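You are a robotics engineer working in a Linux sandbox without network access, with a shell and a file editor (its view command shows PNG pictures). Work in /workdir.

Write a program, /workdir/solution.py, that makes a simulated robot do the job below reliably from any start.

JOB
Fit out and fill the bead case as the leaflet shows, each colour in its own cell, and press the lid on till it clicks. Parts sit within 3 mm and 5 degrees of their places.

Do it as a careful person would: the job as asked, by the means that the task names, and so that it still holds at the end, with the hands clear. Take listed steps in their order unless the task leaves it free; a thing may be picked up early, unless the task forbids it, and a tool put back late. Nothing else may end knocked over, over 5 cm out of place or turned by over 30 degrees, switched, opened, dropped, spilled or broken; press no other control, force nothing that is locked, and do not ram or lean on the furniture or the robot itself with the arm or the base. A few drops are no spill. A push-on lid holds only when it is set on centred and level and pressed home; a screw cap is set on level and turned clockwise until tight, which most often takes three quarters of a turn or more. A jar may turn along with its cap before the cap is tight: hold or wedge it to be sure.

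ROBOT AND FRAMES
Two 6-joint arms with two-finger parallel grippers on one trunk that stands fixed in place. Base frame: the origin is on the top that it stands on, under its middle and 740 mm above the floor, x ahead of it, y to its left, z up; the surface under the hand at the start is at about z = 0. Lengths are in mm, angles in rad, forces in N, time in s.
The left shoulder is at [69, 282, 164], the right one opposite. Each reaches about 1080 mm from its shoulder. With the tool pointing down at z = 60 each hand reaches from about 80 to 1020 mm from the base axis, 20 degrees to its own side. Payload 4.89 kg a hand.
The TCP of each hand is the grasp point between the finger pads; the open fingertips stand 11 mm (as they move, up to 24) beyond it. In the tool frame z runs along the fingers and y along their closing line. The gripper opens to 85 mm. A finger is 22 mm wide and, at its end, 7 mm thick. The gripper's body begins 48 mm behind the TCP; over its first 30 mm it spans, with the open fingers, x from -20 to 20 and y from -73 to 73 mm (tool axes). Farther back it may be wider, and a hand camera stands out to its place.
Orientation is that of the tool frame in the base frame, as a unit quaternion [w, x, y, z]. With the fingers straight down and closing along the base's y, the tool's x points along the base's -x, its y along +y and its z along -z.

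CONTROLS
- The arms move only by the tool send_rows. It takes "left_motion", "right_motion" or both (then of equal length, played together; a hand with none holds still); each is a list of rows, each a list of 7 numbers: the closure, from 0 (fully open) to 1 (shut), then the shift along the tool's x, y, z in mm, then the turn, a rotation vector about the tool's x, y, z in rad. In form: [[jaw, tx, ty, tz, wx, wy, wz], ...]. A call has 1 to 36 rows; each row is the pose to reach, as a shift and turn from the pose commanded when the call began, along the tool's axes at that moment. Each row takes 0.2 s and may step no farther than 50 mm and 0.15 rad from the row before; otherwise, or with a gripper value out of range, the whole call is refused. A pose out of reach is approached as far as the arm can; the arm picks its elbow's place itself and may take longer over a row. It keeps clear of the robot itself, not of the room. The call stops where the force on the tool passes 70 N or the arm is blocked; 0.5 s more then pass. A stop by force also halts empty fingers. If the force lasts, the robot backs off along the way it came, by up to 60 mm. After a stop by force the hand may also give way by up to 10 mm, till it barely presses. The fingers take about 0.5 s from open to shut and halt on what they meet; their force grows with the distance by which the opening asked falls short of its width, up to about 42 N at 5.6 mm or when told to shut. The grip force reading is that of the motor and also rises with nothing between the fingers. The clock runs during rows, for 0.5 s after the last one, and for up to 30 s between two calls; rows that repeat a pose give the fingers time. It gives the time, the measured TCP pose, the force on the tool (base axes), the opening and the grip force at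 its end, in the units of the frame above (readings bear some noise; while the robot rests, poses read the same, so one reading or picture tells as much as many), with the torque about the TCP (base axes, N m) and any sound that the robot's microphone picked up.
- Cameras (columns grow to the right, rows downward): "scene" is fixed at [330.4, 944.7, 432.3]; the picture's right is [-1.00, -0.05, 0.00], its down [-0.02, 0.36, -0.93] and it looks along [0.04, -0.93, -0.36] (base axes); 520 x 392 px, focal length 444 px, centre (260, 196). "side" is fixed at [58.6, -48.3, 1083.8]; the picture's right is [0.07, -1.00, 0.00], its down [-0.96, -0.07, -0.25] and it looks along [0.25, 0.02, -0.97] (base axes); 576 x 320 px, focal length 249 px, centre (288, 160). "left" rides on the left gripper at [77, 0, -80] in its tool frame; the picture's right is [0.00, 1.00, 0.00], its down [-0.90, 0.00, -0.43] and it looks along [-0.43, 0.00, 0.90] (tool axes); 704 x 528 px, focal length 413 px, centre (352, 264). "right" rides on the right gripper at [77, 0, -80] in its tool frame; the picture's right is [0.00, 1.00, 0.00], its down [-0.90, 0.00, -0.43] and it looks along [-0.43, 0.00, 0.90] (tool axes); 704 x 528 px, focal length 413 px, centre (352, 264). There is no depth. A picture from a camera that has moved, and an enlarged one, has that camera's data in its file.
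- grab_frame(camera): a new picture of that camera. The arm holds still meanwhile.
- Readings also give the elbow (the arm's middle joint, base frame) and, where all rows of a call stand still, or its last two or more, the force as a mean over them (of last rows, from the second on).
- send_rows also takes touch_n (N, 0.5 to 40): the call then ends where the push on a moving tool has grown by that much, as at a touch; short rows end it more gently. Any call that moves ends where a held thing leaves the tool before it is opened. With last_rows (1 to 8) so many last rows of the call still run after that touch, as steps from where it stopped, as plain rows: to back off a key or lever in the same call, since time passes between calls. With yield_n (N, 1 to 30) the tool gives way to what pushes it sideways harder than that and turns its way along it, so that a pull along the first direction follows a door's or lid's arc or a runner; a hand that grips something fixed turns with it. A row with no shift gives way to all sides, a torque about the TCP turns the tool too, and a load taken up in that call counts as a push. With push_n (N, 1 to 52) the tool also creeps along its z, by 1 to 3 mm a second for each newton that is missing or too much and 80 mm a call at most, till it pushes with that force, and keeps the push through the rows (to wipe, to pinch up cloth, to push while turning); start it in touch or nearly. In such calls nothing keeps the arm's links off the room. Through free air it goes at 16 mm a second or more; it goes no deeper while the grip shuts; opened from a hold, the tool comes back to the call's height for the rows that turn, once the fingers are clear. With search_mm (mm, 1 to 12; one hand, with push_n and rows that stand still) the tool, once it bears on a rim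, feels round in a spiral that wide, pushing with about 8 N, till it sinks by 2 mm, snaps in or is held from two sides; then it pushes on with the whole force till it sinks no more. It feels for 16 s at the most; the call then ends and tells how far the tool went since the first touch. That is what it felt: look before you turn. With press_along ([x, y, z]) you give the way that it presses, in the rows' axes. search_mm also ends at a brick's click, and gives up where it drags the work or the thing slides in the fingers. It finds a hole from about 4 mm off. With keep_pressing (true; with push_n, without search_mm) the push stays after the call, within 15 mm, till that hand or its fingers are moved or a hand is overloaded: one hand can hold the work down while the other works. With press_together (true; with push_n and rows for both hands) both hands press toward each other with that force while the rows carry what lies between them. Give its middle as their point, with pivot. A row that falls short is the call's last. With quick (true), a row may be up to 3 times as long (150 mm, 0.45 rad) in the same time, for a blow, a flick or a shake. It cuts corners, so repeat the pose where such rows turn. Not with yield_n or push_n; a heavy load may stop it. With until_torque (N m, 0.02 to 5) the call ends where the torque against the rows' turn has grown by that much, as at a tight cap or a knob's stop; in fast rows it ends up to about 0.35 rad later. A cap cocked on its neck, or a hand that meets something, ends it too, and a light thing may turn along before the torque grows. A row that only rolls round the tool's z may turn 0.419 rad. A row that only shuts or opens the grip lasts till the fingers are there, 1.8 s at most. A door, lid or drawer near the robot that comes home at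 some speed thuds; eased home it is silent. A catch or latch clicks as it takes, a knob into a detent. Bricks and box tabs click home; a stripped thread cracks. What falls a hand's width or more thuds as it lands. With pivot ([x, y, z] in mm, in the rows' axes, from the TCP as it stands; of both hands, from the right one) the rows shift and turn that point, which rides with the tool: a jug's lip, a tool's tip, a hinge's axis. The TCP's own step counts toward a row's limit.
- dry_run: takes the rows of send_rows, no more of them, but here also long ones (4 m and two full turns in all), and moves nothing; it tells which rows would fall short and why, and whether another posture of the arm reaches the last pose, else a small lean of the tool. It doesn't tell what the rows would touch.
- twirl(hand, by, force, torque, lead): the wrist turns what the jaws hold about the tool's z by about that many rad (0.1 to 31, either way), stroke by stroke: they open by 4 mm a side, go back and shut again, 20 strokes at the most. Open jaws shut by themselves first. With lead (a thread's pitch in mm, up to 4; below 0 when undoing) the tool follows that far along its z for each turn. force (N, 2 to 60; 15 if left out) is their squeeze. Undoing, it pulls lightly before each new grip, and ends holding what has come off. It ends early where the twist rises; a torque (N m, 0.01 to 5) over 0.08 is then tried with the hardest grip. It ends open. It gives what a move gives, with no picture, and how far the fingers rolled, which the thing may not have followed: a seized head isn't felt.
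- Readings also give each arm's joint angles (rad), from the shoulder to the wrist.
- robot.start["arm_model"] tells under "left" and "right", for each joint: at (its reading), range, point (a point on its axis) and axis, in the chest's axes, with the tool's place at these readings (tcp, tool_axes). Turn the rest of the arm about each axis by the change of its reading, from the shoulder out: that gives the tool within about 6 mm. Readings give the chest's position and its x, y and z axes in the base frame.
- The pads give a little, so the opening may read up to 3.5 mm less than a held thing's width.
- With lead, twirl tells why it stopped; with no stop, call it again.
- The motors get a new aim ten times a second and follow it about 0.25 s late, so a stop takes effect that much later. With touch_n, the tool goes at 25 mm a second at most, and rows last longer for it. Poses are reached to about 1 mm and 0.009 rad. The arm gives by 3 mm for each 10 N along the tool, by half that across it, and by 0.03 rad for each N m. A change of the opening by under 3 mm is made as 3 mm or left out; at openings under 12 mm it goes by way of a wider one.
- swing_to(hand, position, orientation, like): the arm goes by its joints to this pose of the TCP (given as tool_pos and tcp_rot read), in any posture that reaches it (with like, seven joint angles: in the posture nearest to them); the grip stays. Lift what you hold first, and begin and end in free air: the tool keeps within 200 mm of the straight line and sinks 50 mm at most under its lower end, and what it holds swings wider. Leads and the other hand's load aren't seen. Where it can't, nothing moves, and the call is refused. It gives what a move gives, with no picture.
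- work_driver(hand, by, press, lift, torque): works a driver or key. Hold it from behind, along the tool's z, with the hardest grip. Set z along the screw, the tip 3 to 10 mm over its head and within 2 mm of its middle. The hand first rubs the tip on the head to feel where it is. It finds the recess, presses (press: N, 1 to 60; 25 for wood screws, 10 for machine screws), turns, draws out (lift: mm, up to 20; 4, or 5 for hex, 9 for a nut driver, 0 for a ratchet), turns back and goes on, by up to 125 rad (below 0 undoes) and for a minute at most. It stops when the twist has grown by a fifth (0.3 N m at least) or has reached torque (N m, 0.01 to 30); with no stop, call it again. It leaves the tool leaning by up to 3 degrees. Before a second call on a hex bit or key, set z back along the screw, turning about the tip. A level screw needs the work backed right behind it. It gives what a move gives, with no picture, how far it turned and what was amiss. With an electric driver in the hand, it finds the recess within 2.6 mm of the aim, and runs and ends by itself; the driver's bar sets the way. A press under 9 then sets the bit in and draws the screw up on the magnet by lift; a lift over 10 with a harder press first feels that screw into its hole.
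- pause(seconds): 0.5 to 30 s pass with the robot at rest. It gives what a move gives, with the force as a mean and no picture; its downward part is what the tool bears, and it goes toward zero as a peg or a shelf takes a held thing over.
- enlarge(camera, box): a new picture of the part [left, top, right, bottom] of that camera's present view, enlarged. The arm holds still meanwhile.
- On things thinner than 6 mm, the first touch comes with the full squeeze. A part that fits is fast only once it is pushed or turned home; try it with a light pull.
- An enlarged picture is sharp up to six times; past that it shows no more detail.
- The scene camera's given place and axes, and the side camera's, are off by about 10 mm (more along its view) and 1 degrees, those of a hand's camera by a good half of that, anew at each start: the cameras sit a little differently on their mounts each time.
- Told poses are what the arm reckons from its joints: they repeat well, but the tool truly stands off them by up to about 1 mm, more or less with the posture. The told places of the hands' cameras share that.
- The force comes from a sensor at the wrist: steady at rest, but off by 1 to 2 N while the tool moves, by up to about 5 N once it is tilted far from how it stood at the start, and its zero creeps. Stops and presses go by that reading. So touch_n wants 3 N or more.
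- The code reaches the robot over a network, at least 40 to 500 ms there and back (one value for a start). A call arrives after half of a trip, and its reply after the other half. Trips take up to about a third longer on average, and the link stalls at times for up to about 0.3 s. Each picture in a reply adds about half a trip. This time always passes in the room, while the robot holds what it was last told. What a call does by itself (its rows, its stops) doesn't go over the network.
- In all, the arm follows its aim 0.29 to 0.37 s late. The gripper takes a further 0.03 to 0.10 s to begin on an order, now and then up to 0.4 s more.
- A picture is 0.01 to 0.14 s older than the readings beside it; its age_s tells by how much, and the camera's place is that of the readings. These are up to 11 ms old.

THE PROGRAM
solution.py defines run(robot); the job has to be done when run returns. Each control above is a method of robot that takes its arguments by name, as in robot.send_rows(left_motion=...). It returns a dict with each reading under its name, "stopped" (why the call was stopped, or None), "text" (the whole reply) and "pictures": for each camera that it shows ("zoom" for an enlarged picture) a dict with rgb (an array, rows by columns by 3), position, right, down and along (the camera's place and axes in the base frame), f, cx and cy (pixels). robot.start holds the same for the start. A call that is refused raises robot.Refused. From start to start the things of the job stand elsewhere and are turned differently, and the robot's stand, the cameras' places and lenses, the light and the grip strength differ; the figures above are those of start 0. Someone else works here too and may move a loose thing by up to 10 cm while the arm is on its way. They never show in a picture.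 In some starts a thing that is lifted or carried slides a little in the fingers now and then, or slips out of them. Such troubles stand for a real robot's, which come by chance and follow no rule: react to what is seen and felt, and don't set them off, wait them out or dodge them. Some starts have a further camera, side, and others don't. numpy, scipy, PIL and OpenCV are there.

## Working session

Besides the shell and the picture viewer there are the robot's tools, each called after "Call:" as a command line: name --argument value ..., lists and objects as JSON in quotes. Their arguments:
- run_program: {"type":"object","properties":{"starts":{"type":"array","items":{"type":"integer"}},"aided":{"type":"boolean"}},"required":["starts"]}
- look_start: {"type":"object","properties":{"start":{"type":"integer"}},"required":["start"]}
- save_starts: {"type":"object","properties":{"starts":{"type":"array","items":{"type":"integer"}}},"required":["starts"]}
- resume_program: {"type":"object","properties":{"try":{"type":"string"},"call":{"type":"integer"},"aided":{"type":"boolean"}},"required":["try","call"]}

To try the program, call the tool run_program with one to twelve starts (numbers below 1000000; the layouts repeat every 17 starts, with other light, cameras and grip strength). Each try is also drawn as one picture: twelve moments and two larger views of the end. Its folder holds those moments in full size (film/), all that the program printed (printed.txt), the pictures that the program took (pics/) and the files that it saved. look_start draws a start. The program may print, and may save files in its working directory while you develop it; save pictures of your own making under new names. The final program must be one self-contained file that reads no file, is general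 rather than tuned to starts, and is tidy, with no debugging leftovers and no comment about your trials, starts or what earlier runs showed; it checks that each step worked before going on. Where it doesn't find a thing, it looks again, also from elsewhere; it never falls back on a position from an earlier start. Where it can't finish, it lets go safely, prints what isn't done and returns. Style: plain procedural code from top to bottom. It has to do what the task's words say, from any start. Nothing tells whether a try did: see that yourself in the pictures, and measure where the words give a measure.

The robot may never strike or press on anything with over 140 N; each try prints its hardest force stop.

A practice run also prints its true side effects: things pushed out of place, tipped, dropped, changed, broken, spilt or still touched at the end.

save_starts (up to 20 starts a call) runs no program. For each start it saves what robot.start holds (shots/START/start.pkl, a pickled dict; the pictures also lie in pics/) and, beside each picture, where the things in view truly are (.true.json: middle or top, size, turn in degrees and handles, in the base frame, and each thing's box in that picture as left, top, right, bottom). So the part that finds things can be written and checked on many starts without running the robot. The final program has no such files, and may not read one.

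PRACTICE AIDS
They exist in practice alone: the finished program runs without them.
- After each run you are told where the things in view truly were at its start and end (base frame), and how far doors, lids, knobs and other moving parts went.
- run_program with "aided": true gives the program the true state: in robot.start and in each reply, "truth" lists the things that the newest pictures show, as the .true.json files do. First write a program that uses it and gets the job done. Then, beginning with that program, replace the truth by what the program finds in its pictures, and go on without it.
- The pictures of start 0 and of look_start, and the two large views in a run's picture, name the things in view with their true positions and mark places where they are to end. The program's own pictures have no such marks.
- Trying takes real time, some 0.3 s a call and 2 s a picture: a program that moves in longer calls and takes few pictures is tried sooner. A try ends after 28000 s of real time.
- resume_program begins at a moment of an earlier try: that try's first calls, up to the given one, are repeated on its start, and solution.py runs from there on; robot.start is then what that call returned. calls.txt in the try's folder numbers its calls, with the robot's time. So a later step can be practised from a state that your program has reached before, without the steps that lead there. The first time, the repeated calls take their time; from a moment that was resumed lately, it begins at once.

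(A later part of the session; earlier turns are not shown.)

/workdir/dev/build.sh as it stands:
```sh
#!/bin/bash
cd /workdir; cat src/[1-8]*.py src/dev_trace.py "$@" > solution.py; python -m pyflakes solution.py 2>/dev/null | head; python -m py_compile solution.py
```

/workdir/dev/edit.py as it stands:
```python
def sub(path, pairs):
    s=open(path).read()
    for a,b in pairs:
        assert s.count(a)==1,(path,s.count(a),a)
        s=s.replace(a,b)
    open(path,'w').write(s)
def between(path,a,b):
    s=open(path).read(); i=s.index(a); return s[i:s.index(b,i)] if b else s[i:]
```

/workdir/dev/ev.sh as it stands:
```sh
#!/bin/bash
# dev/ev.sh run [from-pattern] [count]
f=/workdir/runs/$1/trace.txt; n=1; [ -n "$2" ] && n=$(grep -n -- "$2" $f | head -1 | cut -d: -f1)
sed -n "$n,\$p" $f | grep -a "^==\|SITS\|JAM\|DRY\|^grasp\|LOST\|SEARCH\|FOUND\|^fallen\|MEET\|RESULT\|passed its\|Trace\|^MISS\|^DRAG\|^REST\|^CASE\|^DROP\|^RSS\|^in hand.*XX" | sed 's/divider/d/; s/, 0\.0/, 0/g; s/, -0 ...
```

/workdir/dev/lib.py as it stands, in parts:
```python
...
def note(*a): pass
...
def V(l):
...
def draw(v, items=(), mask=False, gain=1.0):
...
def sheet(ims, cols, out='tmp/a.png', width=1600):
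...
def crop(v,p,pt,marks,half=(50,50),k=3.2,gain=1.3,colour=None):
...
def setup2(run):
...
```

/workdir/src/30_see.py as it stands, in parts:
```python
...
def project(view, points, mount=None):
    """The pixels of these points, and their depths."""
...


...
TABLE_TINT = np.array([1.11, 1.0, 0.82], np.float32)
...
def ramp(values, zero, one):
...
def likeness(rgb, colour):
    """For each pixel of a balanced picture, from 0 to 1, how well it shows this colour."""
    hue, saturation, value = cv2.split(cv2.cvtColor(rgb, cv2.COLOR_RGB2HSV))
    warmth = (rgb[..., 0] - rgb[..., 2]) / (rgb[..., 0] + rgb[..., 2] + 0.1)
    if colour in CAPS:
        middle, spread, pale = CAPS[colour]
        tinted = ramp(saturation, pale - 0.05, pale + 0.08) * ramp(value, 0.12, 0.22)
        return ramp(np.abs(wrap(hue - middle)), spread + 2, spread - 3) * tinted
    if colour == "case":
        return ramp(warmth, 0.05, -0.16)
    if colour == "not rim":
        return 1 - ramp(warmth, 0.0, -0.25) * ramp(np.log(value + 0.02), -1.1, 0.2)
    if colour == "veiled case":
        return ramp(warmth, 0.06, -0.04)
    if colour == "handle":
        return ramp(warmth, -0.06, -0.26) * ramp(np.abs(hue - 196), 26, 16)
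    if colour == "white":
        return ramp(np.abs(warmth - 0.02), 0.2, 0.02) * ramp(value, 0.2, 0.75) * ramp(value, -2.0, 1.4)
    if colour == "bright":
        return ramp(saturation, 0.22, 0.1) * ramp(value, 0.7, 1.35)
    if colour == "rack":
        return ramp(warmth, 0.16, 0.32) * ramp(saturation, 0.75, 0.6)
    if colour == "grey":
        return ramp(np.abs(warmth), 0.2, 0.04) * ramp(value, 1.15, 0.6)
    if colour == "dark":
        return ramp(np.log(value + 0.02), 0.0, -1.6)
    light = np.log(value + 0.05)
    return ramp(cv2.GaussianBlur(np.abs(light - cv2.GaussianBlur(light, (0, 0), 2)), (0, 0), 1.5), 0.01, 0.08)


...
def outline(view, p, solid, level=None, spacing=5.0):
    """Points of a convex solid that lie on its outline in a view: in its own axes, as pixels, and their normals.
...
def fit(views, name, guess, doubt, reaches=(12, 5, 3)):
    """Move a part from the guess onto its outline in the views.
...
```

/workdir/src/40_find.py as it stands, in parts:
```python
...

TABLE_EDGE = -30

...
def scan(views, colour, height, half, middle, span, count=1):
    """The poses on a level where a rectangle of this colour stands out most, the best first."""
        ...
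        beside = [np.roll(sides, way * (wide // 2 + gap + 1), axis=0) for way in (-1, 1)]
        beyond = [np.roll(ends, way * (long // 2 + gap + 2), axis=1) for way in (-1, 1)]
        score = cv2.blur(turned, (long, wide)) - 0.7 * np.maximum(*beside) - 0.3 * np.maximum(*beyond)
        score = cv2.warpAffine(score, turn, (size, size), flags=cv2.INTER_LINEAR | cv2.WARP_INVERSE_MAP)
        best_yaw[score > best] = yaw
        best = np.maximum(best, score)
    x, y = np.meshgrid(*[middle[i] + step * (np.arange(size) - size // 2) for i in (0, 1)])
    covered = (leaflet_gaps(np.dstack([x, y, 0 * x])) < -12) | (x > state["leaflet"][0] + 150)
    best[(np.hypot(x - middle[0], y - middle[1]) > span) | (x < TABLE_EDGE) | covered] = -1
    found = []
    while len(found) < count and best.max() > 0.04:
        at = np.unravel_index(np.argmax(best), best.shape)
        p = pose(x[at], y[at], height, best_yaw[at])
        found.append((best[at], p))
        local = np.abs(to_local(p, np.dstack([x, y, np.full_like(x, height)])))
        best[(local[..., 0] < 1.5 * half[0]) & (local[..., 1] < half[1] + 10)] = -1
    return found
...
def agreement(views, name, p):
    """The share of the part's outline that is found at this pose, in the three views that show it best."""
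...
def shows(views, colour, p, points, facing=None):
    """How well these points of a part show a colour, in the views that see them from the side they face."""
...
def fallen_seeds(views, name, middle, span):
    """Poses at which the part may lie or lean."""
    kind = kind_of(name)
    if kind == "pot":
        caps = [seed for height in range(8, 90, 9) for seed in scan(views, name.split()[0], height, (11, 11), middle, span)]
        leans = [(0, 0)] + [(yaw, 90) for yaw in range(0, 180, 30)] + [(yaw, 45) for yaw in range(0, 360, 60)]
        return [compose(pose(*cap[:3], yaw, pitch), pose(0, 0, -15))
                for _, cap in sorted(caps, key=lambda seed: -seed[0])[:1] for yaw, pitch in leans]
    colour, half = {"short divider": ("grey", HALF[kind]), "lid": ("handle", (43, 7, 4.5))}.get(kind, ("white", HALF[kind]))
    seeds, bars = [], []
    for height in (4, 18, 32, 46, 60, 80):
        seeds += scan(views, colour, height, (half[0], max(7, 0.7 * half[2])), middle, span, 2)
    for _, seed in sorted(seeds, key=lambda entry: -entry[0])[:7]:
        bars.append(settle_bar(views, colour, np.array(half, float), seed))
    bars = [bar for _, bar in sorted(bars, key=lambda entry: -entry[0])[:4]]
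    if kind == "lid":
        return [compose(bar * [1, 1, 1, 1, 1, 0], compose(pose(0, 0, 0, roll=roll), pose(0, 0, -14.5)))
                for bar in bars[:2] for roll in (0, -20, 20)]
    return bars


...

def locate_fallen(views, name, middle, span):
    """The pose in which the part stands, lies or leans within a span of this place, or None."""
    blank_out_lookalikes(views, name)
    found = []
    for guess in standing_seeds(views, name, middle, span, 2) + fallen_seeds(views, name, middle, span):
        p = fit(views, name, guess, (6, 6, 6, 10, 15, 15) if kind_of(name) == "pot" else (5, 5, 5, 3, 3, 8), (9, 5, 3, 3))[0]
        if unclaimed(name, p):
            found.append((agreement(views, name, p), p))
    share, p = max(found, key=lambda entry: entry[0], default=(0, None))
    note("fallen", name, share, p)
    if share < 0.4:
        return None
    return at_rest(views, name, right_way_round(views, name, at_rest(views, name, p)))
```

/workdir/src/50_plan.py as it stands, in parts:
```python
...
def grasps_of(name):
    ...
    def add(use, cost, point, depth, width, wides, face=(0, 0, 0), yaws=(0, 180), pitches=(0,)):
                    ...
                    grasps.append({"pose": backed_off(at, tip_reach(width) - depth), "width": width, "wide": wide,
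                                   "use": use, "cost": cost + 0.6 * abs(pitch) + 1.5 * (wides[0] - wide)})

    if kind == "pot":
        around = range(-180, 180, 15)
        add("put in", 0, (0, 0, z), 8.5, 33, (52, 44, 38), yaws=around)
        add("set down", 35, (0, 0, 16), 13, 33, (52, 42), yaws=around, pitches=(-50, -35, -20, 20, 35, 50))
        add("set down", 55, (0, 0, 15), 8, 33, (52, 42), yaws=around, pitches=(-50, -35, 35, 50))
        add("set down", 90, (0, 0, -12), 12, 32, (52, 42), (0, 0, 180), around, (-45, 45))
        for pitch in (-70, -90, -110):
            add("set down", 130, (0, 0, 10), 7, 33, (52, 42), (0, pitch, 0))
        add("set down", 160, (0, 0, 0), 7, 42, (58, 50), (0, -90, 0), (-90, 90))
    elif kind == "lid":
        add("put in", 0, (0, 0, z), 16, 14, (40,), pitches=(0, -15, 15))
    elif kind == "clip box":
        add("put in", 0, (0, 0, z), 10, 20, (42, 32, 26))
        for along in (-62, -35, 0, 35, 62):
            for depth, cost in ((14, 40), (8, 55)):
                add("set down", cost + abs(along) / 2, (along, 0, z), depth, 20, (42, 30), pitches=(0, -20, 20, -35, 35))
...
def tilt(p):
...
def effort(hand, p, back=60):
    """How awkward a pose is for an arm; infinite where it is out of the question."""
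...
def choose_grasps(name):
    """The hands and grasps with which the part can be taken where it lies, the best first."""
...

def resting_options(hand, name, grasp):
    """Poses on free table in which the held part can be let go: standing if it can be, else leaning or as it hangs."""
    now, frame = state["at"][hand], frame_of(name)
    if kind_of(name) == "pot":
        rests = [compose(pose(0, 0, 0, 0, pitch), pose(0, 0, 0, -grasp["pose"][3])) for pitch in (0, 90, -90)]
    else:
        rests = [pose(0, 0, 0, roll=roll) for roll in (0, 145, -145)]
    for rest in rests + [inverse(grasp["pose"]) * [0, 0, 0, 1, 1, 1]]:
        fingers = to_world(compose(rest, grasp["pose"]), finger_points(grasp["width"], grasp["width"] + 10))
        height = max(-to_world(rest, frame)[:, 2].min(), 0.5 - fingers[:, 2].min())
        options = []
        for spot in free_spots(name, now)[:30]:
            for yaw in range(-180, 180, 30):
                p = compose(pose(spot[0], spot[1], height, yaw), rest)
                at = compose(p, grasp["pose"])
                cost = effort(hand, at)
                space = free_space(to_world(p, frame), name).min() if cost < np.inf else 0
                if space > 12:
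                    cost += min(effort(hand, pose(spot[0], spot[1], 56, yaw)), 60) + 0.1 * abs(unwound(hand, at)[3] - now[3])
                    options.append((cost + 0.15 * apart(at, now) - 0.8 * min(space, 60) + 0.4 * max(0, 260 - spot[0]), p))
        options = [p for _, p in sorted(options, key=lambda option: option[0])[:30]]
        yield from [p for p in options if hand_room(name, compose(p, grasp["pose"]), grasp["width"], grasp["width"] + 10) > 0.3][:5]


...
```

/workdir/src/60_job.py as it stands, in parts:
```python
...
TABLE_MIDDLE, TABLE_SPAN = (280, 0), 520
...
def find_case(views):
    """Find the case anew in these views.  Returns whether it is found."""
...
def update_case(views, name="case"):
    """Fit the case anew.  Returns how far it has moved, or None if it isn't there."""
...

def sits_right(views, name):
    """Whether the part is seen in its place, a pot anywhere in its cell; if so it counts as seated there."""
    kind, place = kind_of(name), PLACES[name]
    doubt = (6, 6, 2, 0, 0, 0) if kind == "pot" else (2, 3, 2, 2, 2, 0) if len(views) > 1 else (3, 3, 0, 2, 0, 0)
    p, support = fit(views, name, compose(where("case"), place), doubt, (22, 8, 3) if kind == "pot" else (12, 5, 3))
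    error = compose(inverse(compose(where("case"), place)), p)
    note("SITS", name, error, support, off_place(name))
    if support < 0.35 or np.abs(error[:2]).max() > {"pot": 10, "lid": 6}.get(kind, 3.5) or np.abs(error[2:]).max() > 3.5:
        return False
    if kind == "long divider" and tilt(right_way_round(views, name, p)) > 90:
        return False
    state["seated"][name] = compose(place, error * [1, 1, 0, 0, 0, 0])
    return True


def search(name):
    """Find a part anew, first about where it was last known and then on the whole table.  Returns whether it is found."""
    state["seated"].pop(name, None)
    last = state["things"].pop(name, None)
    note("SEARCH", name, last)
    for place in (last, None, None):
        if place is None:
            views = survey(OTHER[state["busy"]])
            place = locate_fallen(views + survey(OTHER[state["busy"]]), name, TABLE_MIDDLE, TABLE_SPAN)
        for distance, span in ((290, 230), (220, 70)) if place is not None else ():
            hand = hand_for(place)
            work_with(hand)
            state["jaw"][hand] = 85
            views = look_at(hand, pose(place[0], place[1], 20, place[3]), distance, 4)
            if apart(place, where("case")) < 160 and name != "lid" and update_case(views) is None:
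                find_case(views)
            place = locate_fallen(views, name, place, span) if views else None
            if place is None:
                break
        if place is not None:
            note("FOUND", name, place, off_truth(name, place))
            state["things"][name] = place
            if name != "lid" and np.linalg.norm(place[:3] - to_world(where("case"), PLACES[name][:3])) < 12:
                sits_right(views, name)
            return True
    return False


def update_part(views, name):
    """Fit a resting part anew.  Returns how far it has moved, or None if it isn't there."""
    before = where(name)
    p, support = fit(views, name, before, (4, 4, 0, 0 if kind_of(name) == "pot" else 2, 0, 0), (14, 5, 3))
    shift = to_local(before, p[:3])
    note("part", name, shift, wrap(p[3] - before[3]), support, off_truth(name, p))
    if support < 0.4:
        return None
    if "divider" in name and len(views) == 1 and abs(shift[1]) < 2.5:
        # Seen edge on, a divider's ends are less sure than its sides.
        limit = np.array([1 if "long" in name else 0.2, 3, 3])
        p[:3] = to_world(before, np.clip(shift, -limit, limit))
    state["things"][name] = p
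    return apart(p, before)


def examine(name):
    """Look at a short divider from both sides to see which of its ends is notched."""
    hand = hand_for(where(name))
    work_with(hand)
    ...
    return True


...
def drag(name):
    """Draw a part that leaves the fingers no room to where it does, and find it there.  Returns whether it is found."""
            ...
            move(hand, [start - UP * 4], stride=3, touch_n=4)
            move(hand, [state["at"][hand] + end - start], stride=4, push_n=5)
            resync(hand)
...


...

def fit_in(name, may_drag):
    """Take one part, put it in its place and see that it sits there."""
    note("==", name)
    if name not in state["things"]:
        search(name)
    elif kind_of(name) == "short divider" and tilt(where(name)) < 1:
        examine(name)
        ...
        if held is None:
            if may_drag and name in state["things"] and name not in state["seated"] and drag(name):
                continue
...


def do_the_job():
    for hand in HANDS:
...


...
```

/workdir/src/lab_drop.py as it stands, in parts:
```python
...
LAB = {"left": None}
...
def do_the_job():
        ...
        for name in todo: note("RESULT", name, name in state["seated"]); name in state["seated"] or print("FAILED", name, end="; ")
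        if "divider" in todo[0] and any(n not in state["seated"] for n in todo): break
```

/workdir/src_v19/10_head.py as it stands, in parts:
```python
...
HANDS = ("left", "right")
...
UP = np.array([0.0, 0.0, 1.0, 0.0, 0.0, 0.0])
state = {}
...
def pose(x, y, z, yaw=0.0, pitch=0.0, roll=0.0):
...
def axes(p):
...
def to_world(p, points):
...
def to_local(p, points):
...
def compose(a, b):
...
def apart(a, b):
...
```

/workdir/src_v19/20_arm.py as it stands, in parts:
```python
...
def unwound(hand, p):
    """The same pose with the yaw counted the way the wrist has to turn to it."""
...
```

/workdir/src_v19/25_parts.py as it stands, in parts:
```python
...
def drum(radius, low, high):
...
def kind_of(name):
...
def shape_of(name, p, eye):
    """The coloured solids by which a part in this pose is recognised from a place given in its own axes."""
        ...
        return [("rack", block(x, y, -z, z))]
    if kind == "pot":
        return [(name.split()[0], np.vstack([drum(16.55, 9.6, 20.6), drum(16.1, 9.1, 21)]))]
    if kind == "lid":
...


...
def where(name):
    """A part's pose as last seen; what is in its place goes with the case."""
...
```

```bash
cd /workdir; echo "--- 20"; W=120 dev/ev.sh 020_start20 "" 300 | grep -v "^fallen\|^DRY" | tail -32; echo "--- 18";  W=120 dev/ev.sh 020_start18 "== pink" 30 | grep -v "^fallen\|^DRY"; echo "--- 21"; W=120 dev/ev.sh 020_start21 "== blue" 30 | grep -v "^fallen\|^DRY"; grep -a RSS runs/020*/trace.txt
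```

```text
--- 20
grasp long d 2 left put in 24 [411.1, 257.2, 42.8, -113.9, 0, 0]
DROP [409.8, 258.8, 124.8, -114.1, 0, 0]
LOST long d 2 [409.8, 258.8, 124.8, -114.1, 0, 0]
SEARCH long d 2 [406.1, 250.6, 101.0, 65.9, 0, 0]
FOUND long d 2 [405.5, 251.1, 19.0, 65.9, 0, 0] | true [0.5, -1.5, 0] yaw 0.1 tilt 0
grasp long d 2 left put in 24 [409.1, 259.4, 42.8, -114.1, 0, 0]
SITS long d 2 [-0.8, -0.4, 0.3, 0.1, 0.1, 0] 0.89 | true [0.2, -0.6, 0] yaw 0.0 tilt 0
RESULT long d 1 True
RESULT long d 2 True
== short d 1
grasp short d 1 left put in 14 [383.8, 284.6, 42.8, 66.5, 0, 0]
DROP [383.7, 285.0, 102.3, 66.2, 0, 0]
LOST short d 1 [383.7, 285.0, 102.3, 66.2, 0, 0]
SEARCH short d 1 [375.0, 265.3, 78.5, -113.8, 0, 0]
FOUND short d 1 [374.2, 265.2, 19.0, -113.3, 0, 0] | true [-0.1, 0.8, 0] yaw 0.3 tilt 0
grasp short d 1 left put in 14 [382.8, 285.0, 42.8, 66.7, 0, 0]
SITS short d 1 [0.0, -0.3, -0.3, 0.3, 0.1, 0] 0.68 | true [0.0, 0, 0] yaw 0.0 tilt 0
== short d 2
grasp short d 2 left put in 14 [352.5, 298.6, 42.8, 66.3, 0, 0]
DROP [352.2, 298.8, 124.8, 66.2, 0, 0]
LOST short d 2 [352.2, 298.8, 124.8, 66.2, 0, 0]
SEARCH short d 2 [343.5, 279.2, 101.0, -113.8, 0, 0]
FOUND short d 2 [314.3, 291.8, 19.2, 66.4, 0.3, -9.0] | true [-0.4, 1.2, -0.2] yaw -0.4 tilt 0
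== short d 3
== short d 2
== short d 3
== short d 2
== short d 3
RESULT short d 1 True
RESULT short d 2 False
RESULT short d 3 False
RSS 331 CPU 41.22
--- 18
== pink pot
grasp pink pot left set down 52 [229.6, 366.4, 46.5, -44.8, 20.0, 0]
REST pink pot [280.0, 200.0, 21.0, 15.0, 0, 0] [283.0, 198.3, 46.5, -30.0, 20.0, 0]
DROP [238.3, 339.3, 132.5, -42.3, 20.0, 0]
SEARCH pink pot [235.7, 341.6, 107.0, 2.7, 0, 0]
== pink pot
SEARCH pink pot None
== pink pot
SEARCH pink pot None
RESULT blue pot True
RESULT pink pot False
== clip box
grasp clip box left set down 42 [136.7, 205.0, 49.2, -52.4, 20.0, 0]
REST clip box [260.0, 180.0, 20.0, -180.0, 0, 0] [263.4, 180.0, 49.2, 0, 20.0, 0]
grasp clip box left put in 42 [260.0, 180.0, 53.8, 0, 0, 0]
SITS clip box [-1.5, -0.2, 0, 0.3, 0, 0] 0.85 | true [-1.7, 0, 0] yaw 0.0 tilt 0
RESULT clip box True
== lid
grasp lid right put in 40 [418.3, -182.6, 46.0, 80.5, 0, 0]
DROP [418.7, -182.3, 132.0, 80.5, 0, 0]
LOST lid [418.7, -182.3, 132.0, 80.5, 0, 0]
--- 21
== blue pot
grasp blue pot right put in 52 [226.7, -146.9, 56.7, 30.6, 0, 0]
DROP [247.8, -95.7, 143.5, 43.8, 0, 0]
LOST blue pot [247.8, -95.7, 143.5, 43.8, 0, 0]
SEARCH blue pot [247.8, -95.7, 107.9, 13.8, 0, 0]
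FOUND blue pot [200.0, -188.9, 17.0, -122.2, 90.0, 0] | true [-0.8, -0.5, 0] yaw 77.2 tilt 88
grasp blue pot right set down 52 [197.6, -192.7, 32.2, 57.8, 20.0, 0]
REST blue pot [240.0, -180.0, 17.0, -120.0, 90.0, 0] [237.8, -183.9, 32.2, 60.0, 20.0, 0]
SEARCH blue pot [240.0, -180.0, 17.4, -120.0, 90.0, 0]
FOUND blue pot [240.7, -179.5, 17.0, -120.3, 90.0, 0] | true [-0.6, 0, 0] yaw 82.3 tilt 88
grasp blue pot right set down 52 [235.7, -188.1, 33.2, 59.7, 0, 0]
REST blue pot [240.0, -180.0, 17.0, -120.0, 90.0, 0] [235.0, -188.7, 33.2, 60.0, 0, 0]
SEARCH blue pot [240.0, -180.0, 17.1, -120.0, 90.0, 0]
FOUND blue pot [238.1, -178.4, 17.0, -118.7, 90.0, 0] | true [-0.3, -0.3, 0] yaw 84.7 tilt 88
grasp blue pot right set down 52 [233.3, -187.1, 33.2, 61.3, 0, 0]
REST blue pot [240.0, -180.0, 17.0, -150.0, 90.0, 0] [231.3, -185.0, 33.2, 30.0, 0, 0]
SEARCH blue pot [240.0, -180.0, 17.7, -150.0, 90.0, 0]
FOUND blue pot [242.2, -180.2, 17.0, -149.9, 90.0, 0] | true [0.1, -0.3, 0] yaw 85.9 tilt 88
grasp blue pot right set down 52 [233.6, -185.3, 33.2, 30.1, 0, 0]
REST blue pot [240.0, -180.0, 17.0, -150.0, 90.0, 0] [231.3, -185.0, 33.2, 30.0, 0, 0]
SEARCH blue pot [240.0, -180.0, 16.8, -150.0, 90.0, 0]
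runs/020_start17/trace.txt:RSS 330 CPU 45.63
runs/020_start18/trace.txt:RSS 330 CPU 90.57
runs/020_start20/trace.txt:RSS 331 CPU 41.22
runs/020_start21/trace.txt:RSS 330 CPU 198.82
```

```bash
cd /workdir; W=150 dev/ev.sh 020_start18 "== pink" 14; cat > tmp/u17.py <<'EOF'
exec(open('/workdir/dev/lib.py').read())
L=setup2('runs/020_start18'); idx=[i for i,l in enumerate(L) if 'search' in l['tag'] and 'pink pot' not in l['things']]
p=pose(197,428,21); ims=[]
for i in idx[:18]:
    v=V(L[i]); px,d=project(v,p[:3]+[0,0,15]); print(i,L[i]['tag'][:22],px.round(),d.round(),end=' | ')
    if 0<px[0]<704 and 0<px[1]<528 and d>5: ims.append(draw(v,[(p,'pink pot',(0,0,255))],True))
sheet(ims[:6],3)
EOF
python tmp/u17.py
```

```text
== pink pot
grasp pink pot left set down 52 [229.6, 366.4, 46.5, -44.8, 20.0, 0]
REST pink pot [280.0, 200.0, 21.0, 15.0, 0, 0] [283.0, 198.3, 46.5, -30.0, 20.0, 0]
DROP [238.3, 339.3, 132.5, -42.3, 20.0, 0]
SEARCH pink pot [235.7, 341.6, 107.0, 2.7, 0, 0]
fallen pink pot 0.31 [202.8, 421.0, 24.5, 67.8, 83.4, -56.2]
fallen pink pot 0.27 [230.5, 527.9, 28.6, 139.9, 83.4, 145.7]
fallen pink pot 0.33 [258.8, 526.0, 15.4, -162.6, 73.7, 25.9]
== pink pot
SEARCH pink pot None
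fallen pink pot 0.31 [230.2, 527.6, 29.0, 127.6, 83.4, 135.8]
fallen pink pot 0.31 [258.4, 526.6, 15.6, -173.8, 61.3, 9.8]
fallen pink pot 0.4 [198.3, 422.0, 21.3, 6.4, -17.8, -25.9]
== pink pot
134 look_at>search [394. 307.] 334.0 | 135 look_at>search [288.  66.] 244.0 | 136 look_at>search [486. 154.] 261.0 | 137 look_at>search [230. 260.] 300.0 | 138 look_from>survey>searc [1152.   21.] 394.0 | 139 look_from>survey>searc [888.  21.] 395.0 | 140 look_from>survey>searc [810. 223.] 426.0 | 141 look_from>survey>searc [986. 244.] 432.0 | 142 look_from>survey>searc [1204.  269.] 321.0 | 143 look_from>survey>searc [453.  10.] 384.0 | 144 look_from>survey>searc [722.   9.] 384.0 | 145 look_from>survey>searc [731. 220.] 417.0 | 146 look_from>survey>searc [542. 245.] 423.0 | 147 look_from>survey>searc [611. 271.] 313.0 | 148 look_from>survey>searc [1151.   18.] 394.0 | 149 look_from>survey>searc [888.  18.] 394.0 | 150 look_from>survey>searc [810. 225.] 427.0 | 151 look_from>survey>searc [986. 244.] 432.0 | 
```

View /workdir/tmp/a.png

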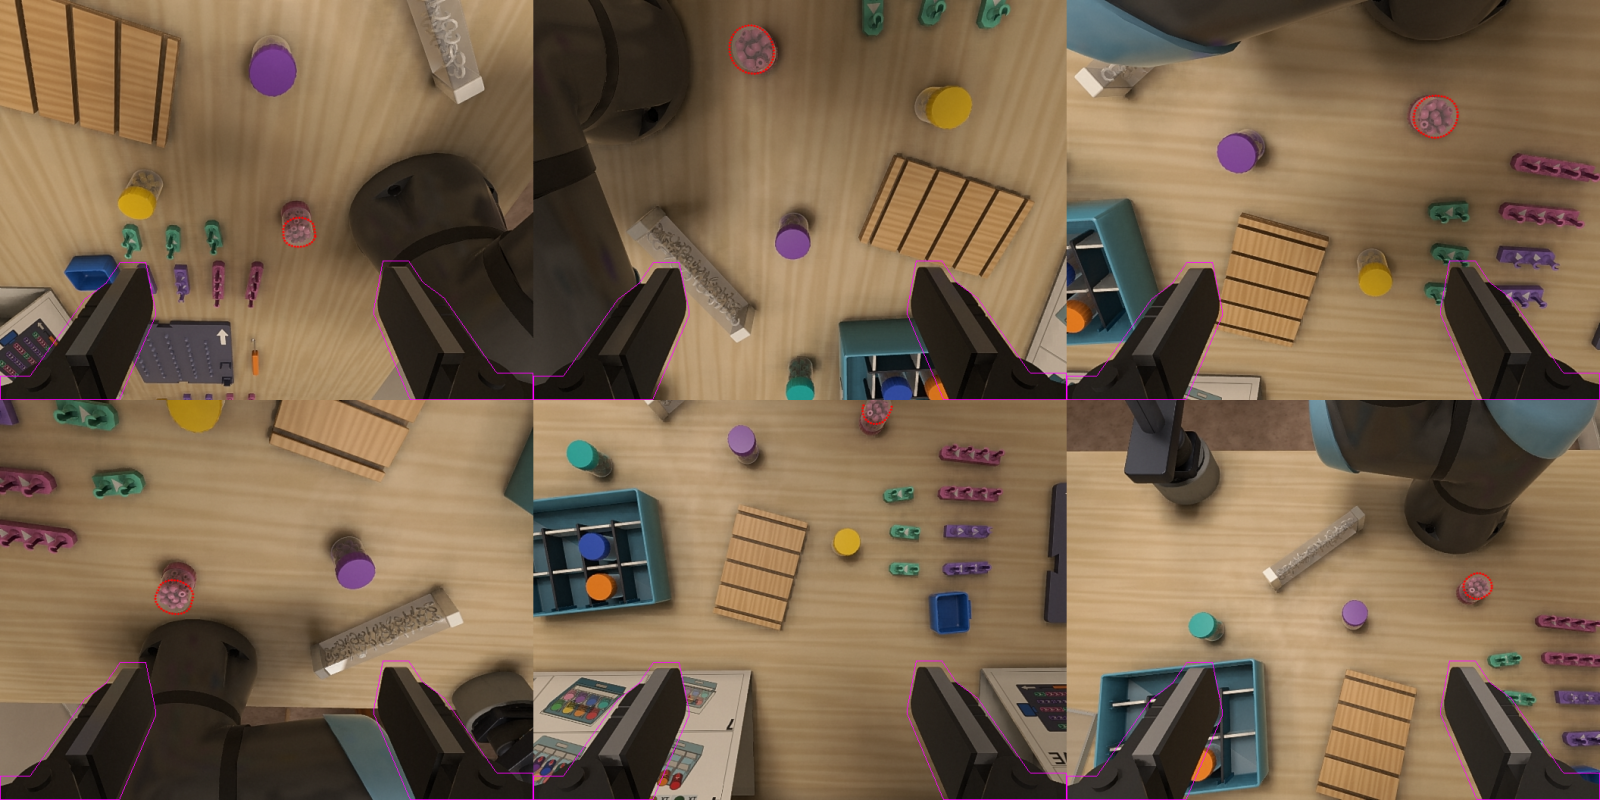

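```bash
cd /workdir; cat > tmp/u18.py <<'EOF'
exec(open('/workdir/dev/lib.py').read())
L=setup2('runs/020_start18'); vs=[V(L[i]) for i in range(134,138)]; state['things']=dict(L[134]['things'])
for h in range(8,60,9): print(h,scan(vs,'pink',h,(11,11),(235,341),230,2))
g=pose(200,424,21,0,180)
p,s=fit(vs,'pink pot',g,(6,6,0,0,0,0),(9,5,3,3)); print(p,s,agreement(vs,'pink pot',p))
p2,s=fit(vs,'pink pot',g,(6,6,6,10,15,15),(9,5,3,3)); print(p2,s,agreement(vs,'pink pot',p2))
ims=[]
for v in vs: ims.append(crop(v,p,[0,0,0],to_local(p,to_world(p,drum(16.5,9.6,21)[::3])),half=(50,50),k=3.5))
for v in vs: ims.append(crop(v,p,[0,0,0],[[0,0,0]],half=(50,50),k=3.5,colour='pink'))
sheet(ims,4)
EOF
python tmp/u18.py
```

```text
8 [(np.float32(0.30484295), array([242.33, 553.67,   8.  ,   0.  ,   0.  ,   0.  ])), (np.float32(0.2800656), array([293.67, 561.  ,   8.  ,   0.  ,   0.  ,   0.  ]))]
17 [(np.float32(0.35928178), array([194.67, 432.67,  17.  ,   0.  ,   0.  ,   0.  ])), (np.float32(0.3024558), array([238.67, 531.67,  17.  ,   0.  ,   0.  ,   0.  ]))]
26 [(np.float32(0.5032873), array([194.67, 432.67,  26.  ,   0.  ,   0.  ,   0.  ])), (np.float32(0.2875279), array([290., 561.,  26.,   0.,   0.,   0.]))]
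35 [(np.float32(0.6356057), array([198.33, 429.  ,  35.  ,   0.  ,   0.  ,   0.  ])), (np.float32(0.2417279), array([286.33, 557.33,  35.  ,   0.  ,   0.  ,   0.  ]))]
44 [(np.float32(0.5908394), array([198.33, 425.33,  44.  ,   0.  ,   0.  ,   0.  ])), (np.float32(0.19141498), array([282.67, 553.67,  44.  ,   0.  ,   0.  ,   0.  ]))]
53 [(np.float32(0.36709616), array([202.  , 421.67,  53.  ,   0.  ,   0.  ,   0.  ])), (np.float32(0.15722), array([271.67, 531.67,  53.  ,   0.  ,   0.  ,   0.  ]))]
[197.09 431.02  21.   180.     0.   180.  ] 0.23728813559322035 0.2193452380952381
[ 195.82  429.73   26.28 -174.4     7.2  -178.9 ] 0.26666666666666666 0.2712842712842713
```

View /workdir/tmp/a.png

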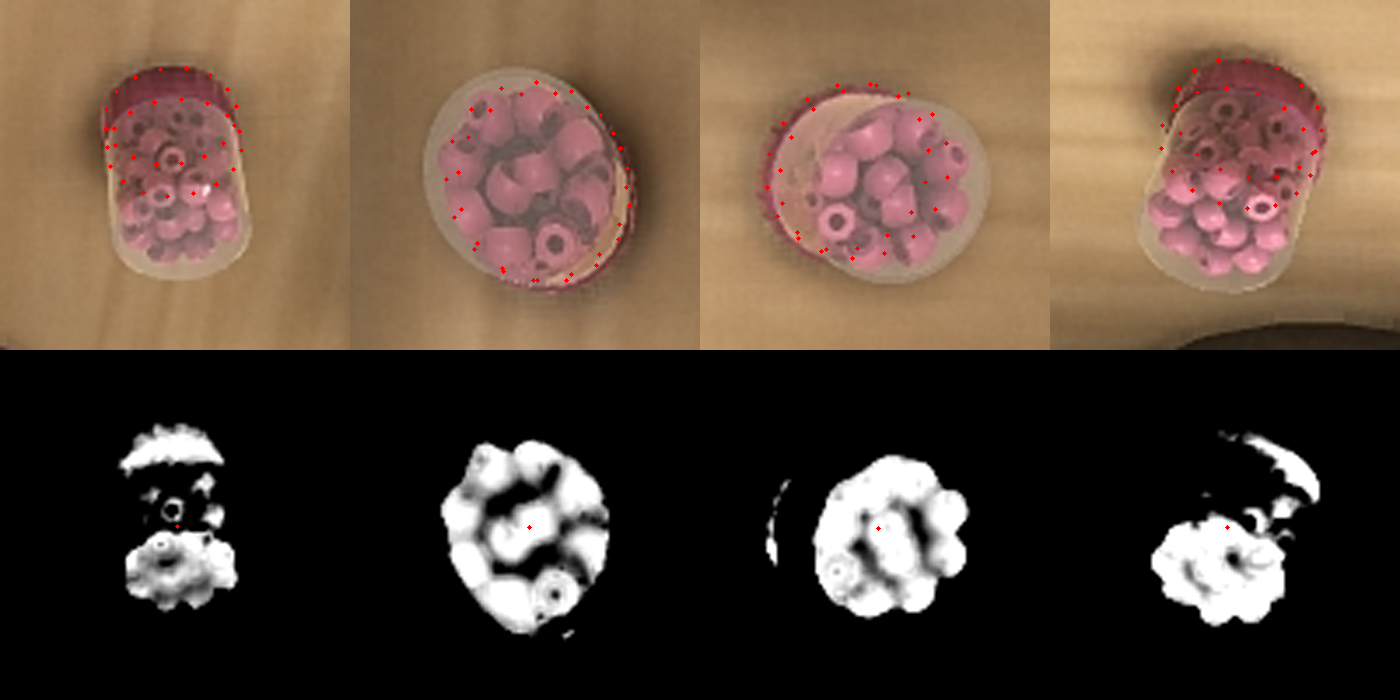

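```bash
cd /workdir; python - <<'EOF'
exec(open('dev/edit.py').read())
sub('src/25_parts.py',[('''    if kind == "pot":
        return [(name.split()[0]''','''    if kind == "pot" and axes(p)[2, 2] < -0.95:
        return [("not wood", np.vstack([drum(16, -18.5, 21), drum(14, -21, -20)]))]
    if kind == "pot":
        return [(name.split()[0]''')])
sub('src/30_see.py',[('''    if colour == "case":
''','''    if colour == "not wood":
        return ramp(np.linalg.norm(rgb / (rgb.sum(axis=2, keepdims=True) + 0.02) - TABLE_TINT / TABLE_TINT.sum(), axis=2), 0.01, 0.045)
    if colour == "case":
''')])
EOF
cat > tmp/u18.py <<'EOF'
exec(open('/workdir/dev/lib.py').read())
L=setup2('runs/020_start18'); vs=[V(L[i]) for i in range(134,138)]; state['things']=dict(L[134]['things'])
g=pose(200,424,21,0,180)
p,s=fit(vs,'pink pot',g,(6,6,0,0,0,0),(9,5,3,3)); print(p,s,agreement(vs,'pink pot',p),[fit([v],'pink pot',g,(6,6,0,0,0,0),(14,5,3)) for v in vs])
ims=[]
for v in vs: ims.append(crop(v,p,[0,0,0],outline(v,p,shape_of('pink pot',p,None)[0][1])[0],half=(50,50),k=3.5,colour='not wood'))
for run in ('runs/019_start23','runs/019_start25'):
  L=setup2(run); c=[l for l in L if l['tag'].startswith('close_on')][10:22:3]
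  for l in c:
    v=V(l); p=min((q for n,q in l['things'].items() if 'pot' in n),key=lambda q:apart(q,v['pose'])); ims.append(crop(v,p,[0,0,0],[[0,0,0]],half=(100,100),k=1.75,colour='not wood'))
sheet(ims,4)
EOF
python tmp/u18.py
```

```text
[198.01 428.8   21.   180.     0.   180.  ] 0.6351351351351351 0.7105263157894738 [(array([197.79, 429.68,  21.  , 180.  ,   0.  , 180.  ]), np.float64(0.5)), (array([198.18, 428.75,  21.  , 180.  ,   0.  , 180.  ]), np.float64(0.7894736842105263)), (array([197.82, 428.58,  21.  , 180.  ,   0.  , 180.  ]), np.float64(0.8421052631578947)), (array([201.45, 429.  ,  21.  , 180.  ,   0.  , 180.  ]), np.float64(0.2894736842105263))]
```

View /workdir/tmp/a.png

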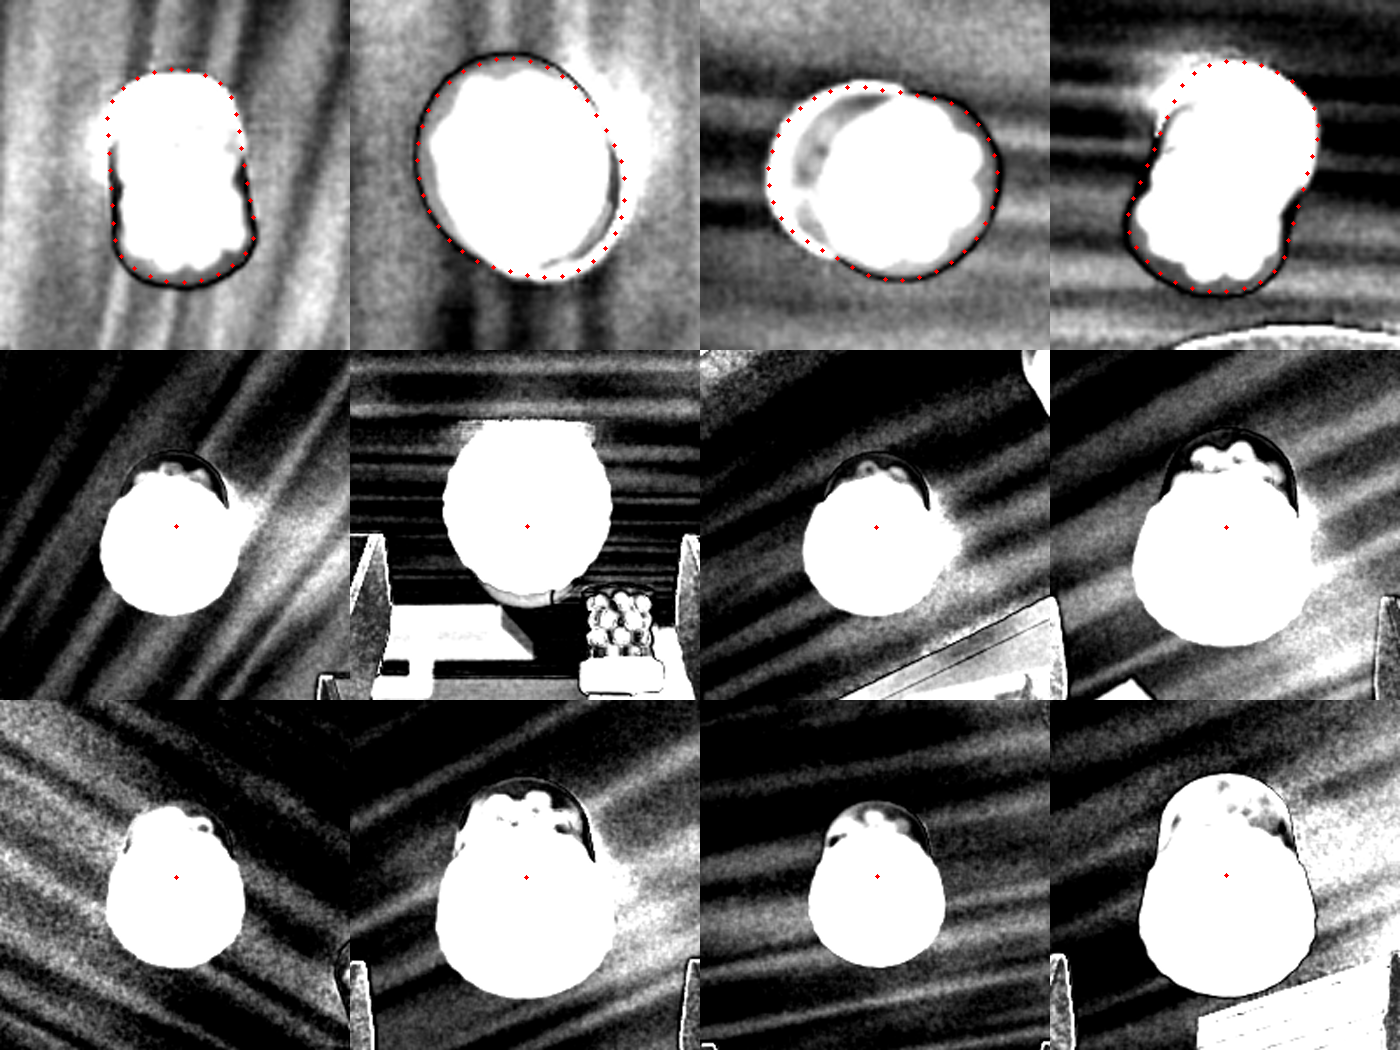

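```bash
cd /workdir; python - <<'EOF'
exec(open('dev/edit.py').read())
sub('src/25_parts.py',[('''    if kind == "pot" and axes(p)[2, 2] < -0.95:
        return [("not wood", np.vstack([drum(16, -18.5, 21), drum(14, -21, -20)]))]
''','')])
sub('src/30_see.py',[(between('src/30_see.py','    if colour == "not wood"','    if colour == "case"'),'')])
F='src/40_find.py'
sub(F,[
('(x < TABLE_EDGE) | covered]','(x < TABLE_EDGE) | (np.abs(y) > TABLE_SIDE) | covered]'),
('TABLE_EDGE = -30','TABLE_EDGE, TABLE_SIDE = -30, 620'),
('''        caps = [seed for height in range(8, 90, 9) for seed in scan(views, name.split()[0], height, (11, 11), middle, span)]
''','''        caps = [seed for height in range(8, 90, 9) for seed in scan(views, name.split()[0], height, (11, 11), middle, span, 3)]
        caps = [cap for _, cap in sorted(caps, key=lambda seed: -seed[0])]
        caps = [cap for i, cap in enumerate(caps) if all(np.linalg.norm(cap[:3] - better[:3]) > 22 for better in caps[:i])]
'''),
('''        return [compose(pose(*cap[:3], yaw, pitch), pose(0, 0, -15))
                for _, cap in sorted(caps, key=lambda seed: -seed[0])[:1] for yaw, pitch in leans]
''','''        return [compose(pose(*cap[:3], yaw, pitch), pose(0, 0, -15)) for cap in caps[:3] for yaw, pitch in leans]
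'''),
('''    if share < 0.4:
        return None
    return at_rest''','''    for score, q in scan(views, name.split()[0], 37, (11, 11), middle, span) if kind_of(name) == "pot" and share < 0.5 else ():
        # Of a pot that stands on its cap, mostly the beads show.
        note("upturned", score, q, shows(views, "busy", q, drum(7, 0, 0)))
        if score > 0.35 and shows(views, "busy", q, drum(7, 0, 0)) > 0.4:
            return pose(q[0], q[1], 21, 0, 180)
    if share < 0.4:
        return None
    return at_rest'''),
])
P='src/50_plan.py'
sub(P,[
('''        add("set down", 90, (0, 0, -12), 12, 32, (52, 42), (0, 0, 180), around, (-45, 45))
''','''        add("set down", 90, (0, 0, -12), 12, 32, (52, 42), (0, 0, 180), around, (-45, 45))
        add("set down", 200, (0, 0, -12), 6, 32, (52, 42), (0, 0, 180), around, (-25, 0, 25))
'''),
('''def resting_options(''','''def retaking(name, p):
    """How awkward it would be to take the part again from this pose."""
    if kind_of(name) != "pot" or tilt(p) < 45:
        return min(min(effort(hand, pose(p[0], p[1], 56, p[3])) for hand in HANDS), 60)
    heading = np.degrees(np.arctan2(axes(p)[1, 2], axes(p)[0, 2]))
    leaning = [pose(*to_world(p, [0, 0, 24])[:2], 26, heading + turn, pitch) for turn, pitch in ((0, 45), (180, -45))]
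    return min(min(effort(hand, at) for hand in HANDS for at in leaning), 200)


def resting_options('''),
('''                    cost += min(effort(hand, pose(spot[0], spot[1], 56, yaw)), 60) + 0.1 * abs(unwound(hand, at)[3] - now[3])
''','''                    cost += retaking(name, p) + 0.1 * abs(unwound(hand, at)[3] - now[3])
'''),
])
J='src/60_job.py'
upd=between(J,'def update_part','def examine')
sub(J,[(upd,''),
('def sits_right(',upd.replace('''    before = where(name)
''','''    before = where(name)
    if kind_of(name) == "pot" and tilt(before) > 170:
        return 0.0
''')+'''def refresh(views, place):
    """Fit the things about a place anew, since what fell there may have shifted them."""
    for name in state["things"]:
        if name not in state["seated"] and apart(where(name), place) < 170:
            if name != "case":
                update_part(views, name)
            elif "lid" in state["things"] and update_case(views) is None:
                find_case(views)


def sits_right('''),
('''            if apart(place, where("case")) < 160 and name != "lid" and update_case(views) is None:
                find_case(views)
            place = locate_fallen(views, name, place, span) if views else None
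''','''            refresh(views, place)
            place = locate_fallen(views, name, place, span) if views else None
'''),
('stride=4, push_n=5)','stride=4, push_n=3)'),
('def fit_in(name, may_drag):','def fit_in(name, again):'),
('''    if name not in state["things"]:
        search(name)
    elif kind''','''    if again or name not in state["things"]:
        search(name)
    elif kind'''),
('if may_drag and','if again and'),
])
sub('src/lab_drop.py',[('if "divider" in todo[0] and','if todo and "divider" in todo[0] and'),
('def do_the_job():','''_take = take
def take(name):
    if name not in LAB["dragged"] and tilt(where(name)) > 12 and "pot" not in name and LAB["rng"].random() < 0.6:
        LAB["dragged"].append(name); drag(name)
        if name not in state["things"]: return None
    return _take(name)
LAB["dragged"] = []
def do_the_job():''')])
EOF
cat > tmp/u18.py <<'EOF'
exec(open('/workdir/dev/lib.py').read())
L=setup2('runs/020_start18'); vs=[V(L[i]) for i in range(134,138)]; state['things']=dict(L[134]['things']); note=print
t=time.time(); p=locate_fallen(vs,'pink pot',(235,341),230); print(p,time.time()-t); state['things']['pink pot']=p
g=choose_grasps('pink pot'); print([(h,x['use'],x['cost'],compose(p,x['pose'])) for h,x in g[:2]])
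state['at']={'left':compose(p,g[0][1]['pose'])+UP*80}; r=next(resting_options('left','pink pot',g[0][1])); print(r,compose(r,g[0][1]['pose']))
state['things'].pop('pink pot')
vs=[V(L[i]) for i in range(138,148)]; t=time.time(); print(locate_fallen(vs,'pink pot',TABLE_MIDDLE,TABLE_SPAN),time.time()-t)
L=setup2('runs/020_start21'); i=[i for i,l in enumerate(L) if 'search' in l['tag'] and 'blue pot' not in l['things']][5]; state['things']=dict(L[i]['things'])
p=state['things']['blue pot']=pose(200,-188.9,17,-122.2,90); h,g=choose_grasps('blue pot')[0]; state['at']={h:compose(p,g['pose'])+UP*80}; t=time.time()
r=next(resting_options(h,'blue pot',g)); print(r,compose(r,g['pose']),time.time()-t); state['things']['blue pot']=r; print([(h,x['cost'],compose(r,x['pose'])) for h,x in choose_grasps('blue pot')[:1]])
EOF
python tmp/u18.py; dev/build.sh src/lab_drop.py
```

```text
fallen pink pot 0.46458056906973316 [ 253.59  528.81   18.97  -10.78   78.42 -176.1 ]
upturned 0.63857645 [198.33 429.    37.     0.     0.     0.  ] 0.7875162959098816
[198.33 429.    21.     0.   180.     0.  ] 4.074100732803345
[('left', 'set down', 117.0, array([205.99, 426.95,  40.92, -15.  ,  45.  ,   0.  ])), ('left', 'set down', 117.0, array([206.26, 429.  ,  40.92,   0.  ,  45.  ,   0.  ]))]
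[260. 200.  17. 120.  75. -90.] [ 277.25  209.96   24.92 -150.    -45.      0.  ]
fallen pink pot 0.43247863247863244 [191.23 418.81  27.08  59.38  44.27  -8.32]
upturned 0.58691984 [250.67 517.    37.     0.     0.     0.  ] 0.8532273769378662
[250.67 517.    21.     0.   180.     0.  ] 4.860769987106323
[ 240. -120.   17. -180.   90.    0.] [ 235.52 -120.     32.18   -0.     20.     -0.  ] 0.9016146659851074
[('right', 85.0, array([ 215.26, -120.  ,   28.61,    0.  ,  -40.  ,   -0.  ]))]
```

```bash
cd /workdir; python - <<'EOF'
exec(open('dev/edit.py').read())
F='src/40_find.py'
sub(F,[
(between(F,'    for score, q in scan(views, name.split()[0], 37','    return at_rest'),
'''    if kind_of(name) == "pot" and share < 0.53:
        return upturned(views, name, middle, span)
    if share < 0.4:
        return None
'''),
('def locate_fallen(','''def upturned(views, name, middle, span):
    """The pose of a pot that stands on its cap, known by the beads that show through its bottom; or None."""
    for score, p in scan(views, name.split()[0], 37, (11, 11), middle, span, 5):
        lower = [score for score, _ in scan(views, name.split()[0], 12, (11, 11), p, 40)]
        note("upturned", score, p, lower, shows(views, "busy", p, drum(7, 0, 0)))
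        if score > max([0.35, *lower]) and shows(views, "busy", p, drum(7, 0, 0)) > 0.4:
            return pose(p[0], p[1], 21, 0, 180)
    return None


def locate_fallen('''),
])
EOF
python tmp/u18.py | cut -c1-150; grep -ah "^fallen.*pot" runs/01[6-9]*/trace.txt runs/020*/trace.txt | awk '{print $4}' | sort -n | tr '\n' ' ';  dev/build.sh src/lab_drop.py
```

```text
fallen pink pot 0.46458056906973316 [ 253.59  528.81   18.97  -10.78   78.42 -176.1 ]
upturned 0.63857645 [198.33 429.    37.     0.     0.     0.  ] [np.float32(0.2576066)] 0.7875162959098816
[198.33 429.    21.     0.   180.     0.  ] 3.9402503967285156
[('left', 'set down', 117.0, array([205.99, 426.95,  40.92, -15.  ,  45.  ,   0.  ])), ('left', 'set down', 117.0, array([206.26, 429.  ,  40.92,   0.
[260. 200.  17. 120.  75. -90.] [ 277.25  209.96   24.92 -150.    -45.      0.  ]
fallen pink pot 0.43247863247863244 [191.23 418.81  27.08  59.38  44.27  -8.32]
upturned 0.58691984 [250.67 517.    37.     0.     0.     0.  ] [np.float32(0.28696898)] 0.8532273769378662
[250.67 517.    21.     0.   180.     0.  ] 4.566591739654541
[ 240. -120.   17. -180.   90.    0.] [ 235.52 -120.     32.18   -0.     20.     -0.  ] 0.8618314266204834
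[('right', 85.0, array([ 215.26, -120.  ,   28.61,    0.  ,  -40.  ,   -0.  ]))]
0.27 0.31 0.31 0.31 0.31 0.33 0.33 0.35 0.4 0.62 0.64 0.66 0.69 0.71 0.71 0.71 0.72 0.72 0.73 0.73 0.73 0.73 0.73 0.73 0.73 0.74 0.74 0.74 0.74 0.74 0.75 0.75 0.75 0.76 0.76 0.76 0.76 0.77 0.77 0.77 0.77 0.77 0.78 0.78 0.78 0.78 0.78 0.78 0.79 0.79 0.79 0.81 0.81 0.81 0.82 0.82 0.82 0.83 0.83 0.83 0.83 0.84 0.85 0.86 0.94 0.95 0.99 0.99 1.0 1.0 1.0 1.0 1.0 1.0 1.0 
```

```bash
cd /workdir; python - <<'EOF'
exec(open('dev/edit.py').read())
sub('src/40_find.py',[('''        if score > max([0.35, *lower]) and shows(''','''        if score > max([0.35, *lower]) and abs(p[1]) < 480 and shows(''')])
EOF
dev/build.sh src/lab_drop.py
```

```text
(no output)
```

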